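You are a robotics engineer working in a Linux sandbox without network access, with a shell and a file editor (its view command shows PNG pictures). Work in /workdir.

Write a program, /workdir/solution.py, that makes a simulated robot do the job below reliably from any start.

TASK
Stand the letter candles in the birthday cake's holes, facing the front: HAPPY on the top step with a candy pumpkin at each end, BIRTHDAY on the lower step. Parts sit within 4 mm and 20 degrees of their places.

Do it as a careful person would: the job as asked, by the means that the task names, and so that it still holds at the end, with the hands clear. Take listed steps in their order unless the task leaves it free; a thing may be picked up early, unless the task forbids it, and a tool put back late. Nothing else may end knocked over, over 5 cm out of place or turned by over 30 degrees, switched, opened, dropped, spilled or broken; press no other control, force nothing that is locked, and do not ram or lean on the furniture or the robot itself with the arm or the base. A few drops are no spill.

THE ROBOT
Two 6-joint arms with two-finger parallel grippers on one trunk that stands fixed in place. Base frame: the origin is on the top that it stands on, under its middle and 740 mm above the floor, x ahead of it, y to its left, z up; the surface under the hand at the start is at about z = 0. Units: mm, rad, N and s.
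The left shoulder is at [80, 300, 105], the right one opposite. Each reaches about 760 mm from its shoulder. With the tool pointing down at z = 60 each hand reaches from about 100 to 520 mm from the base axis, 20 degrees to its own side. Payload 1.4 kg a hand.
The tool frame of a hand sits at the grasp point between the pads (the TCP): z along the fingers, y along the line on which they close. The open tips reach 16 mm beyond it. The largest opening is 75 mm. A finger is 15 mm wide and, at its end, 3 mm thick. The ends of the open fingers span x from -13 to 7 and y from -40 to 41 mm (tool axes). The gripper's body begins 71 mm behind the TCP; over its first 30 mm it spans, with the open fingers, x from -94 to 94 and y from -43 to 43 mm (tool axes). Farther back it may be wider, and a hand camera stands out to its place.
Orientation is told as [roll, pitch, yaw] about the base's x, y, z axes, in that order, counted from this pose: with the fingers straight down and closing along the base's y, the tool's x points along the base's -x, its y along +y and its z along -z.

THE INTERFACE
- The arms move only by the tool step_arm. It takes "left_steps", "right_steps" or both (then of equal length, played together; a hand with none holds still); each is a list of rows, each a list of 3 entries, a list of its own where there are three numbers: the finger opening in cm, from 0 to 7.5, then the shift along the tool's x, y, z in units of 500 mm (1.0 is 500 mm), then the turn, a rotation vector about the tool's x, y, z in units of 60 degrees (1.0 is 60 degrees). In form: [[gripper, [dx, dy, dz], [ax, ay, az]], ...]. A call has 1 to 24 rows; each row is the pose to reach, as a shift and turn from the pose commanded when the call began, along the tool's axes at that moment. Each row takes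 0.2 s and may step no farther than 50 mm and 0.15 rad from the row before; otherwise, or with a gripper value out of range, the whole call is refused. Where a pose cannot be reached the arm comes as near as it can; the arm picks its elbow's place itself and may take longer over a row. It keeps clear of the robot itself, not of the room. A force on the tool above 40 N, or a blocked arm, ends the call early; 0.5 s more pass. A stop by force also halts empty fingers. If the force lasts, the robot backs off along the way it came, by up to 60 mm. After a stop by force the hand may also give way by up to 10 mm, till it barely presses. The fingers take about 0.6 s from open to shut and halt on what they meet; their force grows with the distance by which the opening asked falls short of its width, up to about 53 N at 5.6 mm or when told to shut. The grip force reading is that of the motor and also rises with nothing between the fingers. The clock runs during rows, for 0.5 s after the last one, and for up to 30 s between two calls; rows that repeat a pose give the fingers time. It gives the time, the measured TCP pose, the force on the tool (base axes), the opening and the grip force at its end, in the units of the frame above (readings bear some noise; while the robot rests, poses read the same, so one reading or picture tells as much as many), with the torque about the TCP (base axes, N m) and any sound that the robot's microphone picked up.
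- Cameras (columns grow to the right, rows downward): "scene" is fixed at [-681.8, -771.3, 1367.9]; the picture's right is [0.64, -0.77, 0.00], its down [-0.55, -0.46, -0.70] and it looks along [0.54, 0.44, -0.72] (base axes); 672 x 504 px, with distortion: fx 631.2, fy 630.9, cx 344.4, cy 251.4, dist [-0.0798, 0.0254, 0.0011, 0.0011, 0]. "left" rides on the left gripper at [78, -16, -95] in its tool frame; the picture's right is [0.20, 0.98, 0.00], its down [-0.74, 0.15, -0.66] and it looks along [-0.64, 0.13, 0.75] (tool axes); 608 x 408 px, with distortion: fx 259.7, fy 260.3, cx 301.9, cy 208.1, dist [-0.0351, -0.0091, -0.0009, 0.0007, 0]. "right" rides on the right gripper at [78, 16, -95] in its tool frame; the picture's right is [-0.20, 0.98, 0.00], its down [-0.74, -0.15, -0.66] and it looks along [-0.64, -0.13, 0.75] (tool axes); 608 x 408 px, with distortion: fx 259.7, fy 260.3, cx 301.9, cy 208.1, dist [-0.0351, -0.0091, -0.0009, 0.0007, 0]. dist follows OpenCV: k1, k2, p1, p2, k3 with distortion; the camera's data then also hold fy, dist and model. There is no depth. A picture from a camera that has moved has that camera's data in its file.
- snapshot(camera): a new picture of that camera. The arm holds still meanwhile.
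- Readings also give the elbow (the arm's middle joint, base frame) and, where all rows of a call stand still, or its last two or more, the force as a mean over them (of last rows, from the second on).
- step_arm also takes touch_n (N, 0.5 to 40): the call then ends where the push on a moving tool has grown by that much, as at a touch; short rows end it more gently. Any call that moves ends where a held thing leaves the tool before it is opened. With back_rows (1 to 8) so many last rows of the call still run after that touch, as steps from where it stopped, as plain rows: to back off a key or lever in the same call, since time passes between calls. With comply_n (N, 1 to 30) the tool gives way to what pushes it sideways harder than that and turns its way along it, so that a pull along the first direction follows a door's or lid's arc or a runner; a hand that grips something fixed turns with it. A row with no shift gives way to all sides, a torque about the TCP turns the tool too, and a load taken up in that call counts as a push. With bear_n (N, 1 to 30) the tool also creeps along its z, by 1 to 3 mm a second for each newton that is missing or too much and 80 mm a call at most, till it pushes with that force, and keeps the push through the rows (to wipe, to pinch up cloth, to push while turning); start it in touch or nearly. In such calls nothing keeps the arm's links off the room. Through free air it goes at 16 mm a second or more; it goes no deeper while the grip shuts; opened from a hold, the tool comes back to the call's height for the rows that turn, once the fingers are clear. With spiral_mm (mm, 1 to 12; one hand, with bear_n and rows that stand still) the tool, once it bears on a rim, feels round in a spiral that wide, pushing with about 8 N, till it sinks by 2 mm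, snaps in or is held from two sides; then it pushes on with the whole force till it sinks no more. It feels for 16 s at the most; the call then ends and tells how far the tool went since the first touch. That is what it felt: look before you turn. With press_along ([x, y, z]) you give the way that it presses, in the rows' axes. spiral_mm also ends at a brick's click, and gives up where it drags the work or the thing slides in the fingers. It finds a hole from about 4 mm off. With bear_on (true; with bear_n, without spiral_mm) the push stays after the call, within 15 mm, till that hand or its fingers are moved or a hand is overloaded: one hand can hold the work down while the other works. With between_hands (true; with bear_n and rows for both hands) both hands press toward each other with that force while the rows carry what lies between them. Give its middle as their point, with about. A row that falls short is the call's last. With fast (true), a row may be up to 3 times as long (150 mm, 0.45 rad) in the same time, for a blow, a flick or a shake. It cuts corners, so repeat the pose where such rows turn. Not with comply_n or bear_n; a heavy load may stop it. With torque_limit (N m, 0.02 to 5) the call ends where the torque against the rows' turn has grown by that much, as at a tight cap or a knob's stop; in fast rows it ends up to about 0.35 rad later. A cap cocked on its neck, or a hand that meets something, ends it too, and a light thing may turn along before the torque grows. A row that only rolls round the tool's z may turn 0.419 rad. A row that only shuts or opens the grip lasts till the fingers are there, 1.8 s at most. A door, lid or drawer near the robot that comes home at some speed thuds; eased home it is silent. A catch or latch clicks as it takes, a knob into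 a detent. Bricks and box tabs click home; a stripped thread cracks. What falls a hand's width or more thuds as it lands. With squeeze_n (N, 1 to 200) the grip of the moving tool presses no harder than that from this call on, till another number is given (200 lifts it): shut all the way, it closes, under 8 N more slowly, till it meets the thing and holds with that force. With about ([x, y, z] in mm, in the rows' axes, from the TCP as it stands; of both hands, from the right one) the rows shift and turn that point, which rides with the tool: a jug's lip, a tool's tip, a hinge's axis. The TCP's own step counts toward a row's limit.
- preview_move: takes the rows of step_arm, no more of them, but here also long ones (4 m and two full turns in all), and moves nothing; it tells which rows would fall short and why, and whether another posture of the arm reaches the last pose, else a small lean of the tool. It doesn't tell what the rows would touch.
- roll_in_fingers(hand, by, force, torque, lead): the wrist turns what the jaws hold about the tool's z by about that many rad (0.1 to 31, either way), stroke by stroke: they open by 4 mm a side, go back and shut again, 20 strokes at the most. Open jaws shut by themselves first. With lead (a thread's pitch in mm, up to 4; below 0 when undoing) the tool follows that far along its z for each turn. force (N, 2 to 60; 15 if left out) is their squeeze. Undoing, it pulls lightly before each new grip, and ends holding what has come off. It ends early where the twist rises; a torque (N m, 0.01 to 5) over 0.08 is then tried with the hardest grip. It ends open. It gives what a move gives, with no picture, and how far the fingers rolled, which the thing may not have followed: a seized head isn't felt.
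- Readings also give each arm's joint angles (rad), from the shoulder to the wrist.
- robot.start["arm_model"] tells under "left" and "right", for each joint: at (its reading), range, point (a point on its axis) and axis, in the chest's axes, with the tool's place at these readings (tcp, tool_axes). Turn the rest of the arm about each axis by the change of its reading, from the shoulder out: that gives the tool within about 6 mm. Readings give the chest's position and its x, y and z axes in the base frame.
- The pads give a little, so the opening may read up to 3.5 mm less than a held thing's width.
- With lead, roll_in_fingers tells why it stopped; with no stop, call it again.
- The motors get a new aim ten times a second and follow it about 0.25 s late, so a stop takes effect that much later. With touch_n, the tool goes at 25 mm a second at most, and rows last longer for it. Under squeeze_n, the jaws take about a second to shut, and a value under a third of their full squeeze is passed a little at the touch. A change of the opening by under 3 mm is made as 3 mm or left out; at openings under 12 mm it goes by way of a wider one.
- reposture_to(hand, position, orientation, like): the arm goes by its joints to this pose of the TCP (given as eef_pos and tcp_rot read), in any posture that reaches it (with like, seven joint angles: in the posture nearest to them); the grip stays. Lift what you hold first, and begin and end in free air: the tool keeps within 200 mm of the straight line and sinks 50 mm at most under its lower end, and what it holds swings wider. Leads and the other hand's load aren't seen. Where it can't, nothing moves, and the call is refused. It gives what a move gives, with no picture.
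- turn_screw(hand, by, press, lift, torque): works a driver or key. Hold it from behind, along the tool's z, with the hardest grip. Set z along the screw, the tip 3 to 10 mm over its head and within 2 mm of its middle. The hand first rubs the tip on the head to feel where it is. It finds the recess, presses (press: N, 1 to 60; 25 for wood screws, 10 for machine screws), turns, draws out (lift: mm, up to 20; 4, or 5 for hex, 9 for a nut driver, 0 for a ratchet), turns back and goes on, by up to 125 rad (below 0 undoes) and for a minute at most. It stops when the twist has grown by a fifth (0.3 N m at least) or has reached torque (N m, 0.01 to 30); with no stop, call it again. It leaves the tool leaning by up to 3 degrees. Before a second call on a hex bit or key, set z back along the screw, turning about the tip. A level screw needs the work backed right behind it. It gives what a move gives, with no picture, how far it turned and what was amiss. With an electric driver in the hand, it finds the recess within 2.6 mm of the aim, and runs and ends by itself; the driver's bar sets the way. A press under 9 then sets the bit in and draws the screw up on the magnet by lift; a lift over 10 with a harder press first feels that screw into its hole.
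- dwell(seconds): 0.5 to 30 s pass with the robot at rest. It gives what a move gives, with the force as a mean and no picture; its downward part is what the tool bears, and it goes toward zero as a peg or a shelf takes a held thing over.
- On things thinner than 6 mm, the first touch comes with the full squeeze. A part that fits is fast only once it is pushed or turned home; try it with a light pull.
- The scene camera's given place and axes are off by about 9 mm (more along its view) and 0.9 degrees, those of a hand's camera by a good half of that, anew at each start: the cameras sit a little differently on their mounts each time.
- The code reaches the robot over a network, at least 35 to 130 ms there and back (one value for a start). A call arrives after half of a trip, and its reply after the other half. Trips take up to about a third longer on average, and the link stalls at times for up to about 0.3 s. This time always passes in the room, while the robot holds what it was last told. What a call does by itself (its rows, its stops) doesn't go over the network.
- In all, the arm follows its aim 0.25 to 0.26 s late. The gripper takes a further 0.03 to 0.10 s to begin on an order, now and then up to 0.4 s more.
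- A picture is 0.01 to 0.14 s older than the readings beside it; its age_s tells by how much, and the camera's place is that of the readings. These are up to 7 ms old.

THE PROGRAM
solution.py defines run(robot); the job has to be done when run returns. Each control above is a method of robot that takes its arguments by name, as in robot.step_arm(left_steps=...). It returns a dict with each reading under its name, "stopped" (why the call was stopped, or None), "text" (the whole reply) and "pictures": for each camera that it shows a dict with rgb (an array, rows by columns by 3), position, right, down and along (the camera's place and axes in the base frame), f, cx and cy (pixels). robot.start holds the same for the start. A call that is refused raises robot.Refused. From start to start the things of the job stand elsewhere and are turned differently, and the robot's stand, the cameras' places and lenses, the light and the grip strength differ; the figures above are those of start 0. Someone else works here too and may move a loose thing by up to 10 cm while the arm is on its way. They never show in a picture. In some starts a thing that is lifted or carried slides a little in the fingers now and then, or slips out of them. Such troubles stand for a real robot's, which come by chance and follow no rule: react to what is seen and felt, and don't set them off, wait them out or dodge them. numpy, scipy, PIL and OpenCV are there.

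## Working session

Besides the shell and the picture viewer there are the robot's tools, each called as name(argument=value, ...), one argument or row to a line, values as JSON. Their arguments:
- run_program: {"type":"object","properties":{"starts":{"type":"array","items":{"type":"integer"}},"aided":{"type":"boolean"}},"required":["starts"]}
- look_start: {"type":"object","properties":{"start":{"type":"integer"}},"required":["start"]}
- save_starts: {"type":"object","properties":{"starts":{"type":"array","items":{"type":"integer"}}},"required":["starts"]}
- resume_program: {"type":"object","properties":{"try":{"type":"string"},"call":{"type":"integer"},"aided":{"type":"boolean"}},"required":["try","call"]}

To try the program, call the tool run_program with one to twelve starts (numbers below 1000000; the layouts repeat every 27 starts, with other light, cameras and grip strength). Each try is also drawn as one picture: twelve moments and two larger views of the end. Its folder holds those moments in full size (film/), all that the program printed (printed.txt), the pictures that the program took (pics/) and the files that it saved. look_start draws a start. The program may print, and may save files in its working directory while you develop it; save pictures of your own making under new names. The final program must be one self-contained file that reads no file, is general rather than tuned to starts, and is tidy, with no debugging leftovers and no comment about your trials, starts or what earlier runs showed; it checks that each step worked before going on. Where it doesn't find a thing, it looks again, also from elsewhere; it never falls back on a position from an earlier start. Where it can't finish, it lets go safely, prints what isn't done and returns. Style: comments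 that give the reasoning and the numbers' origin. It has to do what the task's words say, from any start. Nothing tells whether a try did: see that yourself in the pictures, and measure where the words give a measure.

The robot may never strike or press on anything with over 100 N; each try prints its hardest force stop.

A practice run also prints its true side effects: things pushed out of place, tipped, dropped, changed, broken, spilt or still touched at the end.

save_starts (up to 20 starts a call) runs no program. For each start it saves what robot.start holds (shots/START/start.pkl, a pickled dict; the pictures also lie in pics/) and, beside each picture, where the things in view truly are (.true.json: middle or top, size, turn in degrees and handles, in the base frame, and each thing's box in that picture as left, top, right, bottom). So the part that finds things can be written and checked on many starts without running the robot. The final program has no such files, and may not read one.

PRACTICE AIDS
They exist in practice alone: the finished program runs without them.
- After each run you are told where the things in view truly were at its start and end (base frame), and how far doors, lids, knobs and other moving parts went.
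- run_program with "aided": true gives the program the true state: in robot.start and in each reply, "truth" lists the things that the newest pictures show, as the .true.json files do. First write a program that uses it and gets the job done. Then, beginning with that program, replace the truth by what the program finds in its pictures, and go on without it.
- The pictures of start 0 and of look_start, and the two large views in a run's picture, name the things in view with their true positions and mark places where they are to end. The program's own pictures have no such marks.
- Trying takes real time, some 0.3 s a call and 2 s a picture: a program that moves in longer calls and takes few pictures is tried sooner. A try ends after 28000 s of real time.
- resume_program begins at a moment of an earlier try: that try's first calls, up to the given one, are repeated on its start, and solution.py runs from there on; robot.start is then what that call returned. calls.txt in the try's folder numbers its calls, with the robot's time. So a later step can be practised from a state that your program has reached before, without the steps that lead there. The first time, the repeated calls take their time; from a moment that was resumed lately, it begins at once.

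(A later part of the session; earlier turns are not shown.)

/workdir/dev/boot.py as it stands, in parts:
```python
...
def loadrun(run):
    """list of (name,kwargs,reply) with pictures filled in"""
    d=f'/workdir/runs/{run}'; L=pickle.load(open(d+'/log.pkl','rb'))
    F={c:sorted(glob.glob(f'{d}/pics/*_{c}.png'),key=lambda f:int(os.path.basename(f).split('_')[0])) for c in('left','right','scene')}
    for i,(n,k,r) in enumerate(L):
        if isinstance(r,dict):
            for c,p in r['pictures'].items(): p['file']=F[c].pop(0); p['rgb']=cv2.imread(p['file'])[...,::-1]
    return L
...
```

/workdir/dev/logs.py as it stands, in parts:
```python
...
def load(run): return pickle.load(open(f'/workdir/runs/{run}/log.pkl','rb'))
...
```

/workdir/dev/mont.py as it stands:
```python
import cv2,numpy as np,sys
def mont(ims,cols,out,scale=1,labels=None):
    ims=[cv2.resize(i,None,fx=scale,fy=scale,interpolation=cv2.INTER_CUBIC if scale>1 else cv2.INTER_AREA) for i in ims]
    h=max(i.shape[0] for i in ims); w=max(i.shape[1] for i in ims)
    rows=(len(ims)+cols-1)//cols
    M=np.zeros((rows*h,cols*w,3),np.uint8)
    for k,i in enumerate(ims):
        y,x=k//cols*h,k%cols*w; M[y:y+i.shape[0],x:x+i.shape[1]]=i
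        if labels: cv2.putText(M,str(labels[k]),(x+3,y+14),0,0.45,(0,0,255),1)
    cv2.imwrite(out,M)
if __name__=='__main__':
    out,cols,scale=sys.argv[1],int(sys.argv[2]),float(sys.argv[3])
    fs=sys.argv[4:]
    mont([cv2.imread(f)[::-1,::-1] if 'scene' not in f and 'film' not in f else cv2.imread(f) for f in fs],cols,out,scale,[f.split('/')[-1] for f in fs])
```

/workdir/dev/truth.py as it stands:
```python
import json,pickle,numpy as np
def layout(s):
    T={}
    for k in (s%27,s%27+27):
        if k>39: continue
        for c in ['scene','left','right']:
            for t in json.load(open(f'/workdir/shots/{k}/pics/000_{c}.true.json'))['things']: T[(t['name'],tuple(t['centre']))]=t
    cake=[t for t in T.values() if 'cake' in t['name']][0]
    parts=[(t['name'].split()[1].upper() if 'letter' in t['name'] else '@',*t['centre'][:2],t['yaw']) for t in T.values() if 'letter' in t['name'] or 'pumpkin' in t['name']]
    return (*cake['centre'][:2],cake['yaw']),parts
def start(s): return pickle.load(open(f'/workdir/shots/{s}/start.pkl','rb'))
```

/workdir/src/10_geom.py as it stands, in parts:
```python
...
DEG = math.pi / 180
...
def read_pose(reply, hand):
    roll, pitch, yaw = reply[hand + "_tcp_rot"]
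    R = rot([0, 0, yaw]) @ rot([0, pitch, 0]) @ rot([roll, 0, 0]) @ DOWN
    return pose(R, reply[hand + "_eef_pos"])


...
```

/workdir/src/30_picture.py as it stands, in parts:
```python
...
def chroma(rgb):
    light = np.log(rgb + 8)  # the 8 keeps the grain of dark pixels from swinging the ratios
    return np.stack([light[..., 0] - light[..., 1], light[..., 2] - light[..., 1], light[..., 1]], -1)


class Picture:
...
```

run_program(
  starts=[0,19],
  aided=true,
)

```text
start 0: the program ran to its end; ended at 102 s after 62 calls; force stops 0; side effects: none; picture: runs/010_start0/film.png
truly, at the start (base frame, mm): birthday cake middle [266.0, -16.0, 52.0], turned -91.0 degrees; candy pumpkin middle [357.0, 258.0, 31.0], turned -82.0 degrees; letter h candle middle [287.0, -302.0, 37.0], turned -109.0 degrees; letter a candle middle [275.0, 369.0, 37.0], turned -86.0 degrees; letter p candle middle [357.0, -370.0, 37.0], turned -104.0 degrees; letter p candle middle [278.0, 201.0, 37.0], turned -79.0 degrees; letter y candle middle [375.0, -260.0, 37.0], turned -93.0 degrees; candy pumpkin middle [268.0, -412.0, 31.0], turned -109.0 degrees; letter b candle middle [277.0, 257.0, 37.0], turned -86.0 degrees; letter i candle middle [347.0, -426.0, 37.0], turned -104.0 degrees; letter r candle middle [356.0, 314.0, 37.0], turned -79.0 degrees; letter h candle middle [366.0, -315.0, 37.0], turned -109.0 degrees; letter d candle middle [276.0, 313.0, 37.0], turned -86.0 degrees; letter a candle middle [358.0, 202.0, 37.0], turned -93.0 degrees; letter y candle middle [355.0, 370.0, 37.0], turned -79.0 degrees; candle block middle [316.0, 286.0, 14.0], turned -89.0 degrees
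truly, at the end (base frame, mm): birthday cake middle [266.0, -16.0, 52.0], turned -91.0 degrees; candy pumpkin middle [357.0, 258.0, 31.0], turned -82.0 degrees; letter h candle middle [287.0, -302.0, 37.0], turned -109.0 degrees; letter a candle middle [275.0, 369.0, 37.0], turned -86.0 degrees; letter p candle middle [357.0, -370.0, 37.0], turned -104.0 degrees; letter p candle middle [278.0, 201.0, 37.0], turned -79.0 degrees; letter y candle middle [375.0, -260.0, 37.0], turned -93.0 degrees; candy pumpkin middle [268.0, -412.0, 31.0], turned -109.0 degrees; letter b candle middle [277.0, 257.0, 37.0], turned -86.0 degrees; letter i candle middle [347.0, -426.0, 37.0], turned -104.0 degrees; letter r candle middle [356.0, 314.0, 37.0], turned -79.0 degrees; letter t candle middle [297.0, -246.0, 37.0], turned -93.0 degrees; letter h candle middle [311.0, 52.0, 117.0], turned -91.0 degrees; letter d candle middle [276.0, 313.0, 37.0], turned -86.0 degrees; letter a candle middle [358.0, 202.0, 37.0], turned -93.0 degrees; letter y candle middle [355.0, 370.0, 37.0], turned -79.0 degrees

start 19: the program ran to its end; ended at 77 s after 41 calls; force stops 0; side effects: candle h is still touched; picture: runs/010_start19/film.png
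truly, at the start (base frame, mm): birthday cake middle [319.0, -20.0, 52.0], turned -85.0 degrees; candy pumpkin middle [436.0, 292.0, 31.0], turned -70.0 degrees; letter h candle middle [358.0, -322.0, 37.0], turned -133.0 degrees; letter a candle middle [333.0, 383.0, 37.0], turned -74.0 degrees; letter p candle middle [393.0, -413.0, 37.0], turned -128.0 degrees; letter p candle middle [370.0, 219.0, 37.0], turned -67.0 degrees; letter y candle middle [456.0, -320.0, 37.0], turned -117.0 degrees; candy pumpkin middle [295.0, -414.0, 31.0], turned -133.0 degrees; letter b candle middle [358.0, 274.0, 37.0], turned -74.0 degrees; letter i candle middle [362.0, -459.0, 37.0], turned -128.0 degrees; letter r candle middle [423.0, 346.0, 37.0], turned -67.0 degrees; letter t candle middle [390.0, -275.0, 37.0], turned -117.0 degrees; letter h candle middle [424.0, -367.0, 37.0], turned -133.0 degrees; letter d candle middle [345.0, 328.0, 37.0], turned -74.0 degrees; letter a candle middle [448.0, 237.0, 37.0], turned -81.0 degrees; letter y candle middle [411.0, 401.0, 37.0], turned -67.0 degrees
truly, at the end (base frame, mm): birthday cake middle [319.0, -20.0, 52.0], turned -85.0 degrees; candy pumpkin middle [436.0, 292.0, 31.0], turned -70.0 degrees; letter h candle middle [346.0, 46.0, 204.0], turned -84.0 degrees; letter a candle middle [333.0, 383.0, 37.0], turned -74.0 degrees; letter p candle middle [393.0, -413.0, 37.0], turned -128.0 degrees; letter p candle middle [370.0, 219.0, 37.0], turned -67.0 degrees; letter y candle middle [456.0, -320.0, 37.0], turned -117.0 degrees; candy pumpkin middle [295.0, -414.0, 31.0], turned -133.0 degrees; letter b candle middle [358.0, 274.0, 37.0], turned -74.0 degrees; letter i candle middle [362.0, -459.0, 37.0],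 turned -128.0 degrees; letter r candle middle [423.0, 346.0, 37.0], turned -67.0 degrees; letter t candle middle [390.0, -275.0, 37.0], turned -117.0 degrees; letter h candle middle [424.0, -367.0, 37.0], turned -133.0 degrees; letter d candle middle [345.0, 328.0, 37.0], turned -74.0 degrees; letter a candle middle [448.0, 237.0, 37.0], turned -81.0 degrees; letter y candle middle [411.0, 401.0, 37.0], turned -67.0 degrees
```

```bash
cd /workdir; for s in 0 19; do cut -c1-200 runs/010_start$s/printed.txt | sed 's/ *$//' ; done
```

```text
[6] look left
[8] look left cake:182/206@283,-8,-90
[10] look left cake:167/210@283,-7,-90
[12] look left cake:161/163@282,-7,-90
[15] look right cake:145/149@261,-21,-94 block:69/79@303,-342,78
[17] look right cake:202/204@261,-22,-94 block:49/51@304,-343,78
[19] look right cake:176/177@261,-22,-94
[21] look right cake:154/155@261,-23,-94
[23] look right block:68/74@305,-345,78
[25] look left block:75/76@321,278,89 cake:63/86@260,-22,-93
parts I0/178 P1/174 H2/171 Y3/-173 pumpkin4/60 H6/171 T7/-174 A0/174 pumpkin1/75 R2/-156 Y3/-163 P4/-177 B5/-173 D6/-169 A7/-169 places 3
left [-4.2 -0.9 -0.3 -0.9  4.2 -0.5] [-1.9 -3.8  4.7] [-0.8  0.3  0.   1.6  0.3 -0.4]
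right [-1.9 -1.2 -0.   3.2  0.5 -0.1] [ 3.1 -1.5 -0.2] [-0.2 -0.4 -0.1  1.2  1.1  0.7]
[25] MOVE hole 1 H cost 10.0 right tilt 20 cake [-68.  42. 104.] 0
[27] look right block:42/50@305,-344,78 cake:135/173@260,-22,-93
    confirm H 80/86 [-0.9  0.4 -0.3] [ 0.6  0.4 -0.9]
[33]  closed width 8.4 miss [ 0.5  0.2 -0.4] y -0.4
[39] look right cake:35/35@260,-23,-93 block:53/58@321,277,89
[44] look right cake:40/41@260,-23,-93
    hover shift [-0.5  0.1 -0.7]
    [46] h27 [ 0.2  0.1 -0. ] F [-1.4 -3.3 -3.8]
    [48] h24 [ 0.  -0.  -0.3] F [1.5 2.3 3.1]
    [49] h21 [-0.1 -0.1  2.3] F [7.  6.7 4.1]
    [50] h18 [-0.2 -0.7  1.1] F [5.7 4.8 2.7]
    [51] h13 [-0.1 -0.4  0.6] F [5.3 7.4 3.2]
    [52] h7 [-0.  -0.3 -0.4] F [6.  6.3 2.6]
    [53] h2 [-0.1 -0.3 -0.5] F [6.1 6.6 2.8]
[60] look right block:51/54@321,277,89
    confirm H 70/83 [-2.1  0.4  3.8] [-2.9 -0.7 -0.7]
[60] MOVE hole 2 A cost 10.0 left tilt 20 cake [-34.  42. 104.] 0
Traceback (most recent call last):
  File "solution.py", line 1535, in run
    try: _run(REC)
         ~~~~^^^^^
  File "solution.py", line 1487, in run
    if not fill(world, hole):
           ~~~~^^^^^^^^^^^^^
  File "solution.py", line 1474, in fill
    take(world, part, arm, hold)
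    ~~~~^^^^^^^^^^^^^^^^^^^^^^^^
  File "solution.py", line 1399, in take
    view = overlook(world, arm, part.on, planned @ hold)
  File "solution.py", line 1387, in overlook
    go(world, arm, next(clear_above(Room(world, floor=thing.model.height), arm, q), lifted(q, 0.5)))
    ~~^^^^^^^^^^^^^^^^^^^^^^^^^^^^^^^^^^^^^^^^^^^^^^^^^^^^^^^^^^^^^^^^^^^^^^^^^^^^^^^^^^^^^^^^^^^^^^
  File "solution.py", line 1334, in go
    arm.follow(path_to(world, arm, q))
               ~~~~~~~^^^^^^^^^^^^^^^
  File "solution.py", line 1195, in path_to
    raise Blocked(f"the {arm.name} arm finds no free way")
<run_path>.Blocked: the left arm finds no free way

calls 63 real 151 cpu 20

[6] look left
[8] look left cake:189/202@320,-24,-85 block:56/56@394,304,102
[10] look left cake:208/227@319,-24,-85 block:56/56@393,305,103
[12] look left cake:195/213@320,-23,-85 block:53/56@393,306,103
[15] look right cake:74/74@325,-19,-84 block:71/84@387,-368,56
[17] look right cake:150/183@325,-19,-84
[19] look right cake:178/205@325,-18,-84
[21] look right cake:164/203@325,-18,-84 block:55/57@393,313,103
[23] look right block:63/63@384,-365,56
[25] look left block:70/72@394,312,103
parts I0/172 P1/176 H2/175 Y3/-167 pumpkin4/60 H6/174 T7/-169 A0/177 pumpkin1/90 R2/-165 Y3/-168 P4/-175 B5/-177 D6/-173 A7/-171 places 3
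left [ 1.2 -0.5  0.3  0.6 -1.5  2.4] [ 5.2 -0.2 -5.1] [-0.9  0.6 -0.1  0.7 -0.5 -0.5]
right [-0.8 -1.1  0.1 -1.2  3.3  1.7] [-4.2  0.3  4.6] [-0.6  0.2 -0.1  0.9 -0.3  0.1]
[25] MOVE hole 1 H cost 11.7 right tilt 32 cake [-68.  42. 104.] 0
[28] look right block:36/36@384,-365,56
    confirm H 87/106 [-1.8  0.7 -0.6] [ 0.9 -0.  -4.2]
[35]  closed width 8.5 miss [-0.5 -0.1  0.1] y 0.3
[41] look right block:51/56@394,313,103
the cake is not in sight
Traceback (most recent call last):
  File "solution.py", line 1535, in run
    try: _run(REC)
         ~~~~^^^^^
  File "solution.py", line 1487, in run
    if not fill(world, hole):
           ~~~~^^^^^^^^^^^^^
  File "solution.py", line 1475, in fill
    put(world, part, arm, thing, seat)
    ~~~^^^^^^^^^^^^^^^^^^^^^^^^^^^^^^^
  File "solution.py", line 1430, in put
    tool = seen_pose(view, thing) @ seat @ inv(part.local)
           ~~~~~~~~~^^^^^^^^^^^^^
  File "solution.py", line 1380, in seen_pose
    raise Changed(f"the {thing.model.name} is not in sight")
<run_path>.Changed: the cake is not in sight

calls 42 real 110 cpu 21
```

```bash
cd /workdir; ls runs/010_start0/pics | tr '\n' ' '; python dev/mont.py view/a.png 3 1 runs/010_start0/pics/0{27,39,44,60}_right.png runs/010_start19/pics/0{28,41}_right.png; cd dev; python - <<'E'
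import pickle
L=pickle.load(open('/workdir/runs/010_start0/log.pkl','rb'))
for i,(n,k,r) in enumerate(L):
    if i>=27 and isinstance(r,dict):
        t=r.get('truth'); 
        th=t['things'] if isinstance(t,dict) else t
        print(i,n,r.get('right_eef_pos'),r.get('right_width'),[(x['centre'],x['yaw'],x['tilt']) for x in (th or []) if 'letter h' in x['name']])
E
```

```text
000_left.json 000_left.png 000_right.json 000_right.png 000_scene.json 000_scene.png 008_left.json 008_left.png 010_left.json 010_left.png 013_left.json 013_left.png 015_left.json 015_left.png 019_right.json 019_right.png 021_right.json 021_right.png 024_right.json 024_right.png 027_right.json 027_right.png 030_right.json 030_right.png 033_left.json 033_left.png 036_right.json 036_right.png 051_right.json 051_right.png 057_right.json 057_right.png 076_right.json 076_right.png 27 snapshot None None [([287.0, -302.0, 37.0], -109.0, 0), ([366.0, -315.0, 37.0], -109.0, 0)]
28 step_arm [365.9, -319.6, 98.3] 24.1 [([287.0, -302.0, 37.0], -109.0, 0), ([366.0, -315.0, 37.0], -109.0, 0)]
29 step_arm [366.0, -319.5, 83.3] 24.1 [([287.0, -302.0, 37.0], -109.0, 0), ([366.0, -315.0, 37.0], -109.0, 0)]
30 step_arm [365.6, -319.5, 72.8] 24.1 [([287.0, -302.0, 37.0], -109.0, 0), ([366.0, -315.0, 37.0], -109.0, 0)]
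31 step_arm [364.8, -318.8, 64.6] 24.1 [([287.0, -302.0, 37.0], -109.0, 0), ([366.0, -315.0, 37.0], -109.0, 0)]
32 step_arm [365.5, -320.2, 61.8] 24.1 [([287.0, -302.0, 37.0], -109.0, 0), ([366.0, -315.0, 37.0], -109.0, 0)]
33 step_arm [365.0, -320.2, 60.5] 8.4 [([287.0, -302.0, 37.0], -109.0, 0), ([365.0, -315.0, 37.0], -110.0, 1)]
34 step_arm [366.0, -319.8, 64.0] 8.4 [([287.0, -302.0, 37.0], -109.0, 0), ([366.0, -315.0, 40.0], -110.0, 1)]
35 step_arm [366.2, -319.9, 71.8] 8.4 [([287.0, -302.0, 37.0], -109.0, 0), ([366.0, -315.0, 48.0], -110.0, 1)]
36 step_arm [366.6, -319.8, 83.1] 8.4 [([287.0, -302.0, 37.0], -109.0, 0), ([367.0, -315.0, 59.0], -110.0, 1)]
37 step_arm [366.5, -320.5, 96.3] 8.4 [([287.0, -302.0, 37.0], -109.0, 0), ([367.0, -315.0, 73.0], -110.0, 1)]
38 step_arm [295.9, 49.7, 244.0] 8.4 [([287.0, -302.0, 37.0], -109.0, 0), ([303.0, 41.0, 213.0], -90.0, 10)]
39 snapshot None None [([287.0, -302.0, 37.0], -109.0, 0), ([303.0, 41.0, 213.0], -90.0, 10)]
40 step_arm [304.1, 62.9, 181.6] 8.4 [([287.0, -302.0, 37.0], -109.0, 0), ([310.0, 51.0, 152.0], -91.0, 1)]
41 step_arm [301.9, 60.3, 173.6] 8.4 [([287.0, -302.0, 37.0], -109.0, 0), ([308.0, 48.0, 143.0], -92.0, 1)]
42 step_arm [303.8, 63.0, 178.3] 8.4 [([287.0, -302.0, 37.0], -109.0, 0), ([310.0, 51.0, 149.0], -92.0, 1)]
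43 step_arm [303.8, 63.1, 178.3] 8.4 [([287.0, -302.0, 37.0], -109.0, 0), ([310.0, 51.0, 149.0], -92.0, 1)]
44 snapshot None None [([287.0, -302.0, 37.0], -109.0, 0), ([310.0, 51.0, 149.0], -92.0, 1)]
45 step_arm [301.3, 62.1, 170.8] 8.4 [([287.0, -302.0, 37.0], -109.0, 0), ([308.0, 49.0, 141.0], -92.0, 1)]
46 step_arm [302.3, 63.2, 172.6] 8.4 [([287.0, -302.0, 37.0], -109.0, 0), ([309.0, 51.0, 142.0], -92.0, 1)]
47 step_arm [302.4, 63.5, 172.6] 8.4 [([287.0, -302.0, 37.0], -109.0, 0), ([309.0, 51.0, 143.0], -92.0, 1)]
48 step_arm [302.6, 63.5, 169.9] 8.4 [([287.0, -302.0, 37.0], -109.0, 0), ([309.0, 51.0, 140.0], -92.0, 1)]
49 step_arm [302.6, 63.5, 164.3] 8.4 [([287.0, -302.0, 37.0], -109.0, 0), ([309.0, 51.0, 134.0], -92.0, 1)]
50 step_arm [302.6, 64.1, 162.5] 8.4 [([287.0, -302.0, 37.0], -109.0, 0), ([309.0, 51.0, 132.0], -92.0, 1)]
51 step_arm [302.6, 63.9, 158.1] 8.4 [([287.0, -302.0, 37.0], -109.0, 0), ([309.0, 51.0, 128.0], -92.0, 1)]
52 step_arm [302.6, 63.9, 153.1] 8.4 [([287.0, -302.0, 37.0], -109.0, 0), ([309.0, 51.0, 123.0], -92.0, 1)]
53 step_arm [302.8, 64.0, 148.2] 8.4 [([287.0, -302.0, 37.0], -109.0, 0), ([309.0, 51.0, 117.0], -92.0, 1)]
54 step_arm [303.3, 65.8, 150.5] 23.5 [([287.0, -302.0, 37.0], -109.0, 0), ([311.0, 52.0, 117.0], -91.0, 4)]
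55 step_arm [303.4, 65.7, 160.2] 23.5 [([287.0, -302.0, 37.0], -109.0, 0), ([311.0, 52.0, 117.0], -91.0, 4)]
56 step_arm [302.2, 63.8, 157.7] 23.5 [([287.0, -302.0, 37.0], -109.0, 0), ([311.0, 52.0, 117.0], -91.0, 4)]
57 step_arm [304.1, 63.7, 170.7] 23.5 [([287.0, -302.0, 37.0], -109.0, 0), ([311.0, 52.0, 117.0], -91.0, 4)]
58 step_arm [302.1, 62.6, 185.3] 23.5 [([287.0, -302.0, 37.0], -109.0, 0), ([311.0, 52.0, 117.0], -91.0, 4)]
59 step_arm [301.8, 62.3, 185.3] 23.5 [([287.0, -302.0, 37.0], -109.0, 0), ([311.0, 52.0, 117.0], -91.0, 4)]
60 snapshot None None [([287.0, -302.0, 37.0], -109.0, 0), ([311.0, 52.0, 117.0], -91.0, 4)]
61 step_arm [224.2, -427.6, 226.1] 23.5 [([287.0, -302.0, 37.0], -109.0, 0), ([311.0, 52.0, 117.0], -91.0, 4)]
62 step_arm [218.7, -448.2, 226.9] 23.5 [([287.0, -302.0, 37.0], -109.0, 0), ([311.0, 52.0, 117.0], -91.0, 4)][ WARN:0@0.025] global loadsave.cpp:275 findDecoder imread_('runs/010_start0/pics/039_right.png'): can't open/read file: check file path/integrity
Traceback (most recent call last):
  File "/workdir/dev/mont.py", line 14, in <module>
    mont([cv2.imread(f)[::-1,::-1] if 'scene' not in f and 'film' not in f else cv2.imread(f) for f in fs],cols,out,scale,[f.split('/')[-1] for f in fs])
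          ~~~~~~~~~~~~~^^^^^^^^^^^
TypeError: 'NoneType' object is not subscriptable
```

View /workdir/runs/010_start0/film.png

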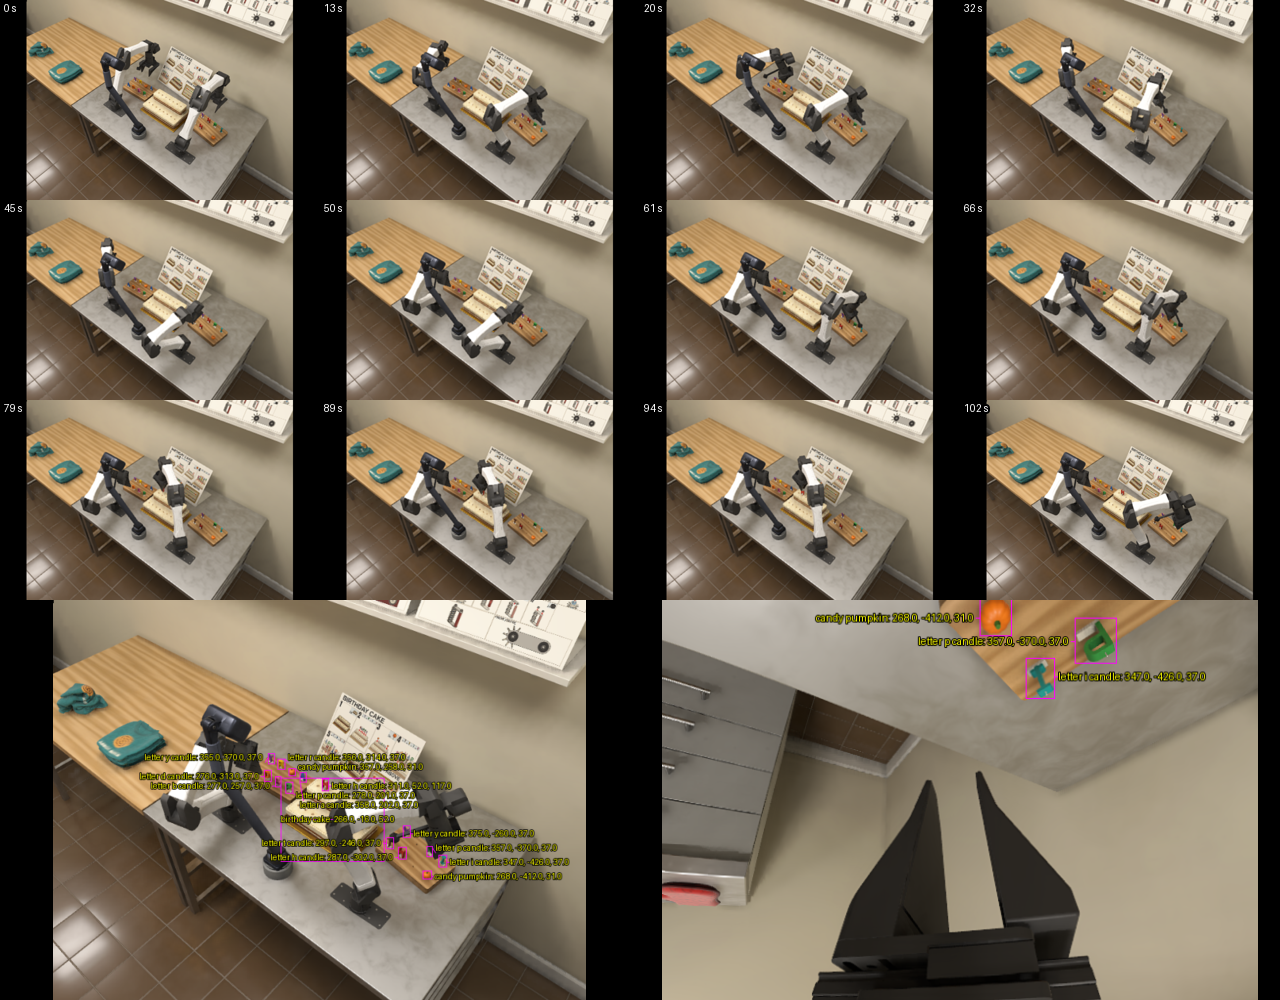

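```bash
cd /workdir; cat > dev/pics.py <<'E'
from boot import *
# usage: pics.py scale cols run:call,call ...
ims=[];lab=[]
for a in sys.argv[3:]:
    run,calls=a.split(':'); L=loadrun(run)
    for c in calls.split(','):
        for p in L[int(c)][2]['pictures'].values(): ims.append(np.ascontiguousarray(p['rgb'][::-1,::-1,::-1])); lab.append(f'{run}:{c}')
mont(ims,int(sys.argv[2]),'/workdir/view/a.png',float(sys.argv[1]),lab)
E
cd dev; python pics.py 1 3 010_start0:27,39,44,60 010_start19:28,41; cd ..; python - <<'E'
import json
for c in('left','scene'):
    d=json.load(open(f'/workdir/shots/0/pics/000_{c}.true.json')); print(d.keys(), {k for t in d['things'] for k in t})
E
```

```text
dict_keys(['time_s', 'things']) {'tilt', 'centre', 'foot_top_z', 'size', 'yaw', 'name', 'box'}
dict_keys(['time_s', 'things']) {'tilt', 'centre', 'foot_top_z', 'size', 'yaw', 'name', 'box'}
```

View /workdir/view/a.png

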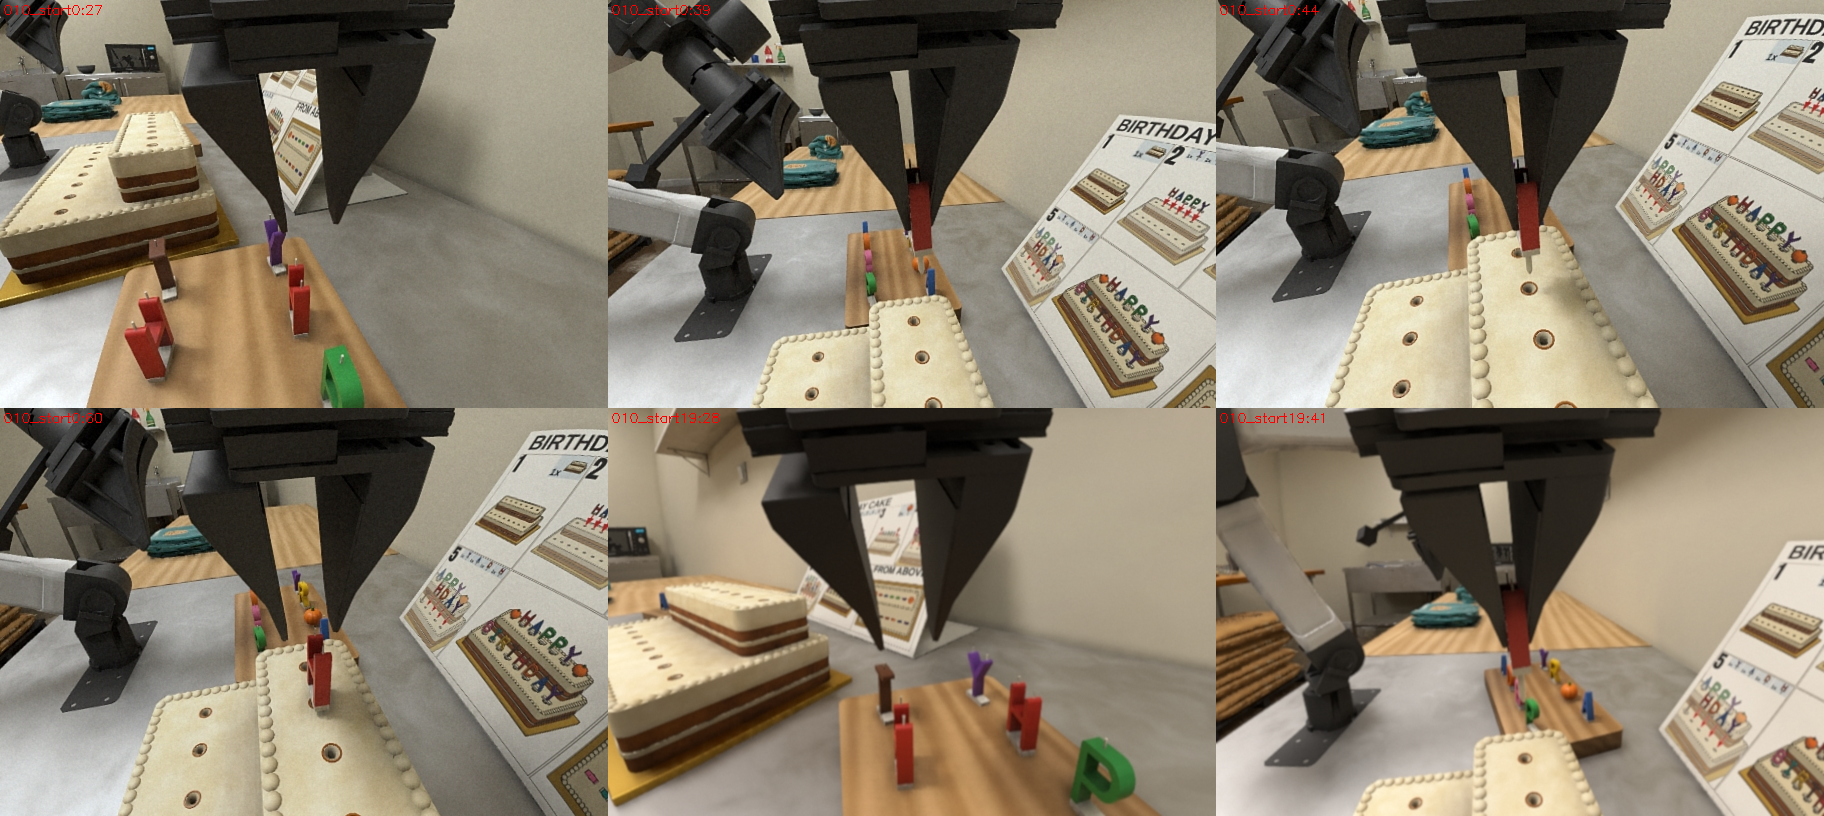

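```bash
cd /workdir; cat src/10_geom.py > solution.py; cat >> solution.py <<'E'
def run(robot):
    r=robot.start; print(r.keys())
    def show(r,tag):
        t=r.get('truth'); th=t['things'] if isinstance(t,dict) else t
        print(tag,r['right_eef_pos'],r['right_force'],r['right_width'],[(x['centre'],x['yaw'],x['tilt']) for x in (th or []) if 'letter h' in x['name'] and x['centre'][2]>80])
    show(r,'start'); R=read_pose(r,'right')[:3,:3]
    for k in range(7):
        d=R.T@np.array([0,0,-1.5])/500
        r=robot.step_arm(right_steps=[[0,d.tolist(),[0,0,0]]]*2); show(r,k)
    r=robot.step_arm(right_steps=[[2.4,[0,0,0],[0,0,0]]]*2); show(r,'open')
    d=R.T@np.array([0,0,30])/500
    r=robot.step_arm(right_steps=[[2.4,d.tolist(),[0,0,0]]]*3); show(r,'up')
    robot.snapshot(camera='right')
E
```

```text
(no output)
```

resume_program(
  try="010_start0",
  call=53,
  aided=true,
)

```text
start 0: the program ran to its end; ended at 98 s after 10 calls; force stops 0; side effects: none; picture: runs/011_start0/film.png
truly, at the start (base frame, mm): birthday cake middle [266.0, -16.0, 52.0], turned -91.0 degrees; candy pumpkin middle [357.0, 258.0, 31.0], turned -82.0 degrees; letter h candle middle [287.0, -302.0, 37.0], turned -109.0 degrees; letter a candle middle [275.0, 369.0, 37.0], turned -86.0 degrees; letter p candle middle [357.0, -370.0, 37.0], turned -104.0 degrees; letter p candle middle [278.0, 201.0, 37.0], turned -79.0 degrees; letter y candle middle [375.0, -260.0, 37.0], turned -93.0 degrees; candy pumpkin middle [268.0, -412.0, 31.0], turned -109.0 degrees; letter b candle middle [277.0, 257.0, 37.0], turned -86.0 degrees; letter i candle middle [347.0, -426.0, 37.0], turned -104.0 degrees; letter r candle middle [356.0, 314.0, 37.0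], turned -79.0 degrees; letter h candle middle [366.0, -315.0, 37.0], turned -109.0 degrees; letter d candle middle [276.0, 313.0, 37.0], turned -86.0 degrees; letter a candle middle [358.0, 202.0, 37.0], turned -93.0 degrees; letter y candle middle [355.0, 370.0, 37.0], turned -79.0 degrees; candle block middle [316.0, 286.0, 14.0], turned -89.0 degrees
truly, at the end (base frame, mm): birthday cake middle [266.0, -16.0, 52.0], turned -91.0 degrees; candy pumpkin middle [357.0, 258.0, 31.0], turned -82.0 degrees; letter h candle middle [287.0, -302.0, 37.0], turned -109.0 degrees; letter p candle middle [357.0, -370.0, 37.0], turned -104.0 degrees; letter p candle middle [278.0, 201.0, 37.0], turned -79.0 degrees; letter y candle middle [375.0, -260.0, 37.0], turned -93.0 degrees; candy pumpkin middle [268.0, -412.0, 31.0], turned -109.0 degrees; letter b candle middle [277.0, 257.0, 37.0], turned -86.0 degrees; letter i candle middle [347.0, -426.0, 37.0], turned -104.0 degrees; letter r candle middle [356.0, 314.0, 37.0], turned -79.0 degrees; letter t candle middle [297.0, -246.0, 37.0], turned -93.0 degrees; letter h candle middle [312.0, 51.0, 117.0], turned -92.0 degrees; letter d candle middle [276.0, 313.0, 37.0], turned -86.0 degrees; letter a candle middle [358.0, 202.0, 37.0], turned -93.0 degrees; letter y candle middle [355.0, 370.0, 37.0], turned -79.0 degrees; candle block middle [316.0, 286.0, 14.0], turned -89.0 degrees
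dict_keys(['stopped', 'text', 'time_s', 'left_eef_pos', 'left_tcp_rot', 'left_force', 'left_ft_torque', 'left_width', 'left_finger_force', 'left_joint angles', 'left_elbow', 'right_eef_pos', 'right_tcp_rot', 'right_force', 'right_ft_torque', 'right_width', 'right_finger_force', 'right_joint angles', 'right_elbow', "right joints allow a turn about the tool's z of", 'chest position', 'chest axes', 'truth', 'pictures', 'arm_model'])
start [302.8, 64.1, 148.1] [5.6, 7.3, 3.4] 8.4 [([309.0, 51.0, 117.0], -92.0, 1)]
0 [303.1, 65.1, 148.8] [-4.8, -7.6, -3.4] 8.4 [([310.0, 52.0, 119.0], -92.0, 1)]
1 [303.2, 64.8, 148.7] [0.2, -1.2, 1.9] 8.4 [([310.0, 52.0, 119.0], -92.0, 1)]
2 [302.1, 64.7, 145.7] [2.2, 1.8, 2.9] 8.4 [([309.0, 52.0, 116.0], -92.0, 1)]
3 [302.5, 64.5, 144.0] [1.7, 1.8, 2.2] 8.4 [([309.0, 52.0, 114.0], -92.0, 1)]
4 [302.5, 64.6, 142.7] [1.2, 2.0, 6.4] 8.4 [([309.0, 52.0, 113.0], -92.0, 1)]
5 [302.9, 64.2, 141.5] [1.5, 2.6, 3.6] 8.4 [([309.0, 51.0, 112.0], -92.0, 1)]
6 [302.4, 64.5, 141.3] [0.0, -0.5, 8.6] 8.4 [([309.0, 51.0, 112.0], -92.0, 1)]
open [302.4, 63.9, 139.6] [1.0, 0.5, 3.3] 23.5 [([312.0, 51.0, 117.0], -92.0, 5)]
up [303.3, 65.6, 168.8] [-4.4, -7.0, -4.9] 23.5 [([312.0, 51.0, 117.0], -92.0, 5)]
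```

```bash
cd /workdir; ls runs/011_start0/pics; python - <<'E'
import cv2,glob,numpy as np,sys
sys.path.insert(0,'dev'); from mont import mont
a=cv2.imread('runs/010_start0/pics/076_right.png')[::-1,::-1]; b=cv2.imread('runs/010_start0/pics/057_right.png')[::-1,::-1]
c=cv2.imread(sorted(glob.glob('runs/011_start0/pics/*right.png'))[-1])[::-1,::-1]
mont([a[210:330,260:380],c[200:320,260:380],b[200:320,260:380],b[190:310,450:570]],4,'view/a.png',4)
E
```

```text
080_right.json
080_right.png
```

View /workdir/view/a.png

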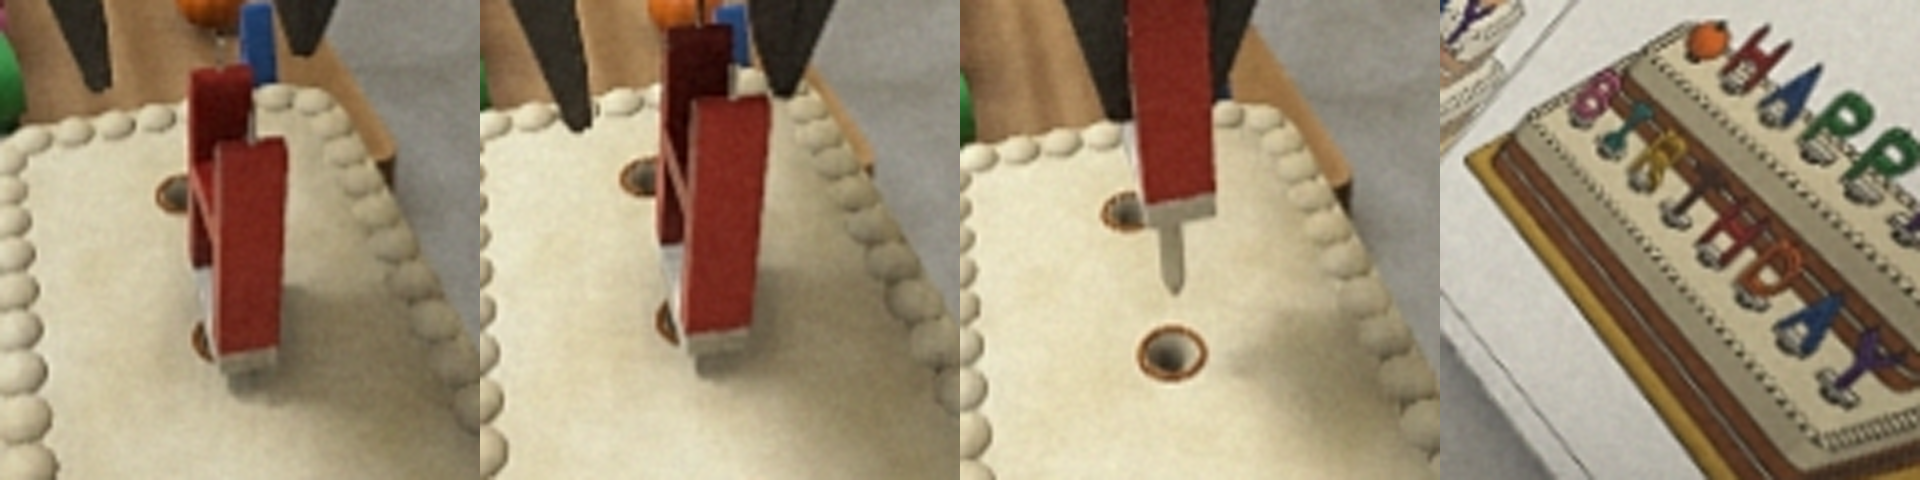

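```bash
cd /workdir; cat src/10_geom.py src/20_solid.py src/30_picture.py > solution.py; cat >> solution.py <<'E'
def run(robot):
    r=robot.start
    def show(r,tag):
        t=r.get('truth'); th=t['things'] if isinstance(t,dict) else t
        print(tag,r['right_eef_pos'],r['right_force'],r['right_width'],[(x['centre'],x['yaw'],x['tilt']) for x in (th or []) if 'letter h' in x['name'] and x['centre'][2]>80],[l for l in r['text'].splitlines() if 'sound' in l or 'heard' in l or 'click' in l])
    show(r,'start'); R=read_pose(r,'right')[:3,:3]
    for k in range(10):
        d=R.T@np.array([0,0,-2])/500
        r=robot.step_arm(right_steps=[[0,d.tolist(),[0,0,0]]]*3); show(r,k)
    r=robot.step_arm(right_steps=[[0,(-3*d).tolist(),[0,0,0]]]*3); show(r,'ease')
    r=robot.step_arm(right_steps=[[2.4,[0,0,0],[0,0,0]]]*2); show(r,'open')
    d=R.T@np.array([0,0,30])/500
    r=robot.step_arm(right_steps=[[2.4,(k*d).tolist(),[0,0,0]] for k in (1,2,2.5)]); show(r,'up')
    for p in ([470,-40,200],[505,-40,150]):
        r=robot.reposture_to(hand='right',position=p,orientation=[0,-35*DEG,0.2]); robot.dwell(seconds=1)
    robot.snapshot(camera='right')
E
```

```text
(no output)
```

resume_program(
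  try="010_start0",
  call=53,
  aided=true,
)

```text
start 0: the program ran to its end; ended at 109 s after 18 calls; force stops 0; side effects: birthday cake broken; picture: runs/012_start0/film.png
truly, at the start (base frame, mm): birthday cake middle [266.0, -16.0, 52.0], turned -91.0 degrees; candy pumpkin middle [357.0, 258.0, 31.0], turned -82.0 degrees; letter h candle middle [287.0, -302.0, 37.0], turned -109.0 degrees; letter a candle middle [275.0, 369.0, 37.0], turned -86.0 degrees; letter p candle middle [357.0, -370.0, 37.0], turned -104.0 degrees; letter p candle middle [278.0, 201.0, 37.0], turned -79.0 degrees; letter y candle middle [375.0, -260.0, 37.0], turned -93.0 degrees; candy pumpkin middle [268.0, -412.0, 31.0], turned -109.0 degrees; letter b candle middle [277.0, 257.0, 37.0], turned -86.0 degrees; letter i candle middle [347.0, -426.0, 37.0], turned -104.0 degrees; letter r candle middle [356.0, 314.0, 37.0], turned -79.0 degrees; letter h candle middle [366.0, -315.0, 37.0], turned -109.0 degrees; letter d candle middle [276.0, 313.0, 37.0], turned -86.0 degrees; letter a candle middle [358.0, 202.0, 37.0], turned -93.0 degrees; letter y candle middle [355.0, 370.0, 37.0], turned -79.0 degrees; candle block middle [316.0, 286.0, 14.0], turned -89.0 degrees
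truly, at the end (base frame, mm): birthday cake middle [266.0, -16.0, 49.0], turned -91.0 degrees; candy pumpkin middle [357.0, 258.0, 31.0], turned -82.0 degrees; letter h candle middle [287.0, -302.0, 37.0], turned -109.0 degrees; letter a candle middle [275.0, 369.0, 37.0], turned -86.0 degrees; letter p candle middle [357.0, -370.0, 37.0], turned -104.0 degrees; letter p candle middle [278.0, 201.0, 37.0], turned -79.0 degrees; letter y candle middle [375.0, -260.0, 37.0], turned -93.0 degrees; candy pumpkin middle [268.0, -412.0, 31.0], turned -109.0 degrees; letter b candle middle [277.0, 257.0, 37.0], turned -86.0 degrees; letter i candle middle [347.0, -426.0, 37.0], turned -104.0 degrees; letter r candle middle [356.0, 314.0, 37.0], turned -79.0 degrees; letter t candle middle [297.0, -246.0, 37.0], turned -93.0 degrees; letter h candle middle [311.0, 51.0, 112.0], turned -91.0 degrees; letter d candle middle [276.0, 313.0, 37.0], turned -86.0 degrees; letter a candle middle [358.0, 202.0, 37.0], turned -93.0 degrees; letter y candle middle [355.0, 370.0, 37.0], turned -79.0 degrees
start [302.8, 64.1, 148.1] [5.6, 7.3, 3.4] 8.4 [([309.0, 51.0, 117.0], -92.0, 1)] []
0 [303.0, 65.2, 148.6] [-5.1, -7.5, -3.1] 8.4 [([310.0, 52.0, 119.0], -92.0, 1)] []
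1 [302.4, 64.3, 147.4] [1.3, -0.3, 2.6] 8.4 [([309.0, 51.0, 118.0], -92.0, 1)] []
2 [302.6, 64.4, 144.7] [1.0, 1.6, 6.5] 8.4 [([309.0, 51.0, 115.0], -92.0, 1)] []
3 [302.9, 64.1, 142.6] [2.3, 1.8, 1.5] 8.4 [([309.0, 51.0, 113.0], -92.0, 1)] []
4 [302.6, 64.4, 141.0] [1.5, 0.5, 1.5] 8.4 [([309.0, 51.0, 112.0], -92.0, 1)] []
5 [303.0, 64.1, 139.6] [0.6, 1.9, 7.4] 8.4 [([309.0, 51.0, 110.0], -92.0, 1)] []
6 [302.8, 64.5, 138.1] [2.1, 2.9, 8.1] 8.4 [([309.0, 51.0, 109.0], -92.0, 1)] []
7 [302.4, 64.4, 136.0] [2.9, 2.1, 8.5] 8.4 [([310.0, 51.0, 107.0], -92.0, 1)] []
8 [302.6, 64.9, 134.3] [2.1, 2.0, 8.3] 8.4 [([310.0, 52.0, 105.0], -92.0, 1)] []
9 [303.0, 64.1, 132.4] [1.6, 2.3, 10.1] 8.4 [([309.0, 51.0, 103.0], -92.0, 1)] []
ease [303.3, 64.7, 137.7] [-3.0, -5.3, -0.2] 8.4 [([310.0, 52.0, 108.0], -92.0, 1)] []
open [303.5, 66.1, 137.2] [-4.2, -5.9, -4.5] 23.5 [([312.0, 51.0, 112.0], -91.0, 3)] []
up [304.8, 67.3, 211.6] [-5.1, -7.5, -6.2] 23.5 [([311.0, 51.0, 112.0], -91.0, 3)] []
```

```bash
cd /workdir; python - <<'E'
import cv2,glob,numpy as np,sys
sys.path.insert(0,'dev'); from mont import mont
c=cv2.imread(sorted(glob.glob('runs/012_start0/pics/*right.png'))[-1])[::-1,::-1]
mont([c[150:]],1,'view/a.png',2.5)
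E
```

```text
(no output)
```

View /workdir/view/a.png

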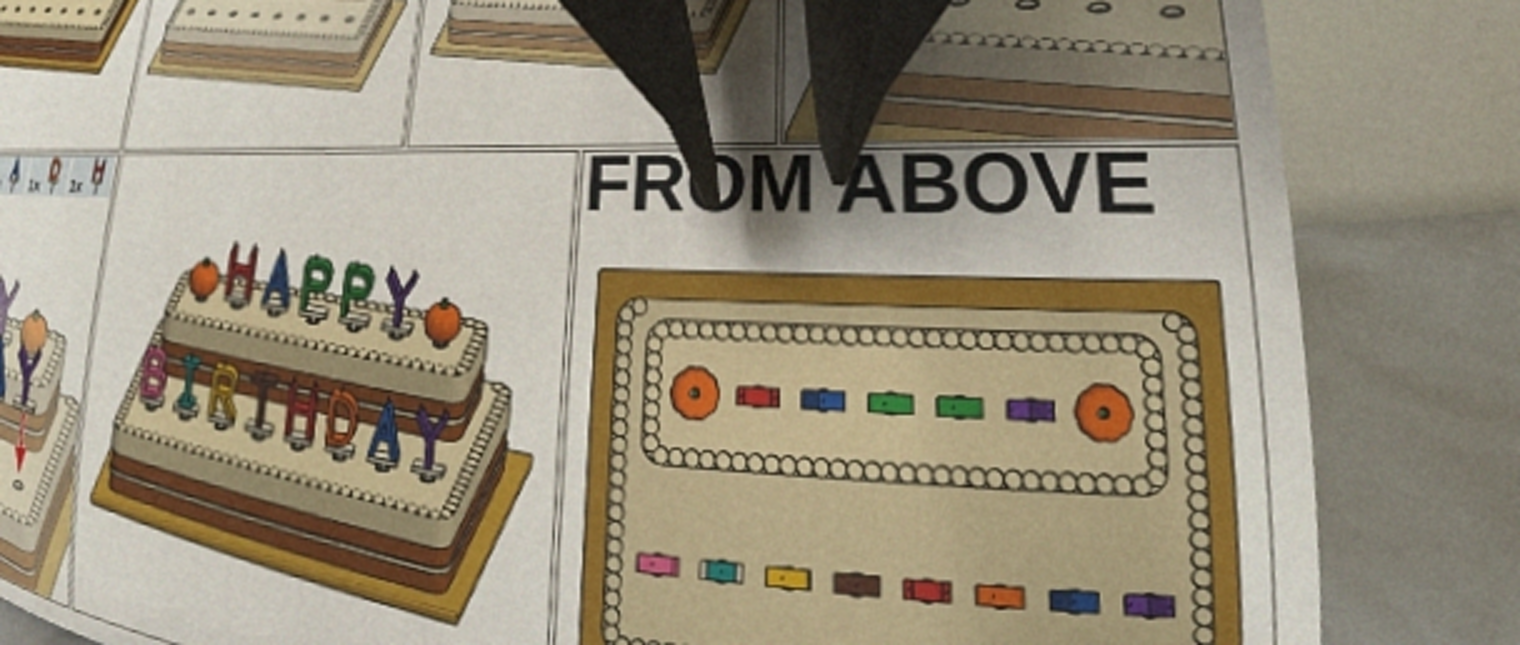

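```bash
cd /workdir/dev; cat >> boot.py <<'E'
class EndOfLog(Exception): pass
class Replay:
    """plays a try's replies back, whatever is asked"""
    class Refused(Exception): pass
    def __init__(s,run,stop=10**9): s.L=loadrun(run); s.start=s.L[0][2]; s.log=[0]; s.stop=stop
    def __getattr__(s,n):
        def f(**k):
            i=len(s.log)
            if i>=min(len(s.L),s.stop): raise EndOfLog()
            if s.L[i][0]!=n:
                if n!='snapshot' and s.L[i][0]=='snapshot': return next(r for m,_,r in s.L[i::-1] if m!='snapshot')
                while n=='snapshot' and s.L[i][0]!=n:
                    s.log.append(0); i+=1
                    if i>=len(s.L): raise EndOfLog()
            s.log.append(0); return s.L[i][2]
        return f
def truth_of(r):
    t=r.get('truth'); return (t['things'] if isinstance(t,dict) else t) or []
E
cat > t8.py <<'E'
from boot import *
ims=[]
for run,c in(('010_start0',44),('010_start0',39),('010_start19',41)):
    v=Picture(loadrun(run)[c][2]['pictures']['right']); F=v.features
    col=chroma(cv2.GaussianBlur(v.rgb,(0,0),.6)); col[...,:2]-=np.median(col[-70:,200:-200,:2],axis=(0,1))
    sl=np.s_[105:235,255:335]
    row=[v.rgb[sl][...,::-1]]+[np.dstack([np.clip(255*x[sl],0,255)]*3) for x in(F['grey'],F['cream'],F['shade']+4.6,1+2*(col[...,1]-col[...,0]))]
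    ims.append(np.hstack([x[::-1,::-1] for x in row]).astype(np.uint8))
    if c==44: print(col[143,285:305].round(2).T)
mont(ims,1,'/workdir/view/a.png',3)
E
python t8.py
```

```text
[[-0.02 -0.02 -0.02 -0.02 -0.02 -0.02 -0.01  0.01  0.01  0.   -0.01 -0.    0.   -0.01 -0.01 -0.01 -0.01 -0.01 -0.01 -0.02]
 [-0.02 -0.02 -0.02 -0.02 -0.02 -0.02 -0.04 -0.09 -0.1  -0.1  -0.11 -0.1  -0.07 -0.04 -0.04 -0.06 -0.06 -0.06 -0.06 -0.06]
 [ 5.37  5.37  5.38  5.38  5.37  5.36  5.27  4.98  4.92  4.94  4.95  4.98  5.1   5.33  5.37  5.37  5.36  5.37  5.37  5.4 ]]
```

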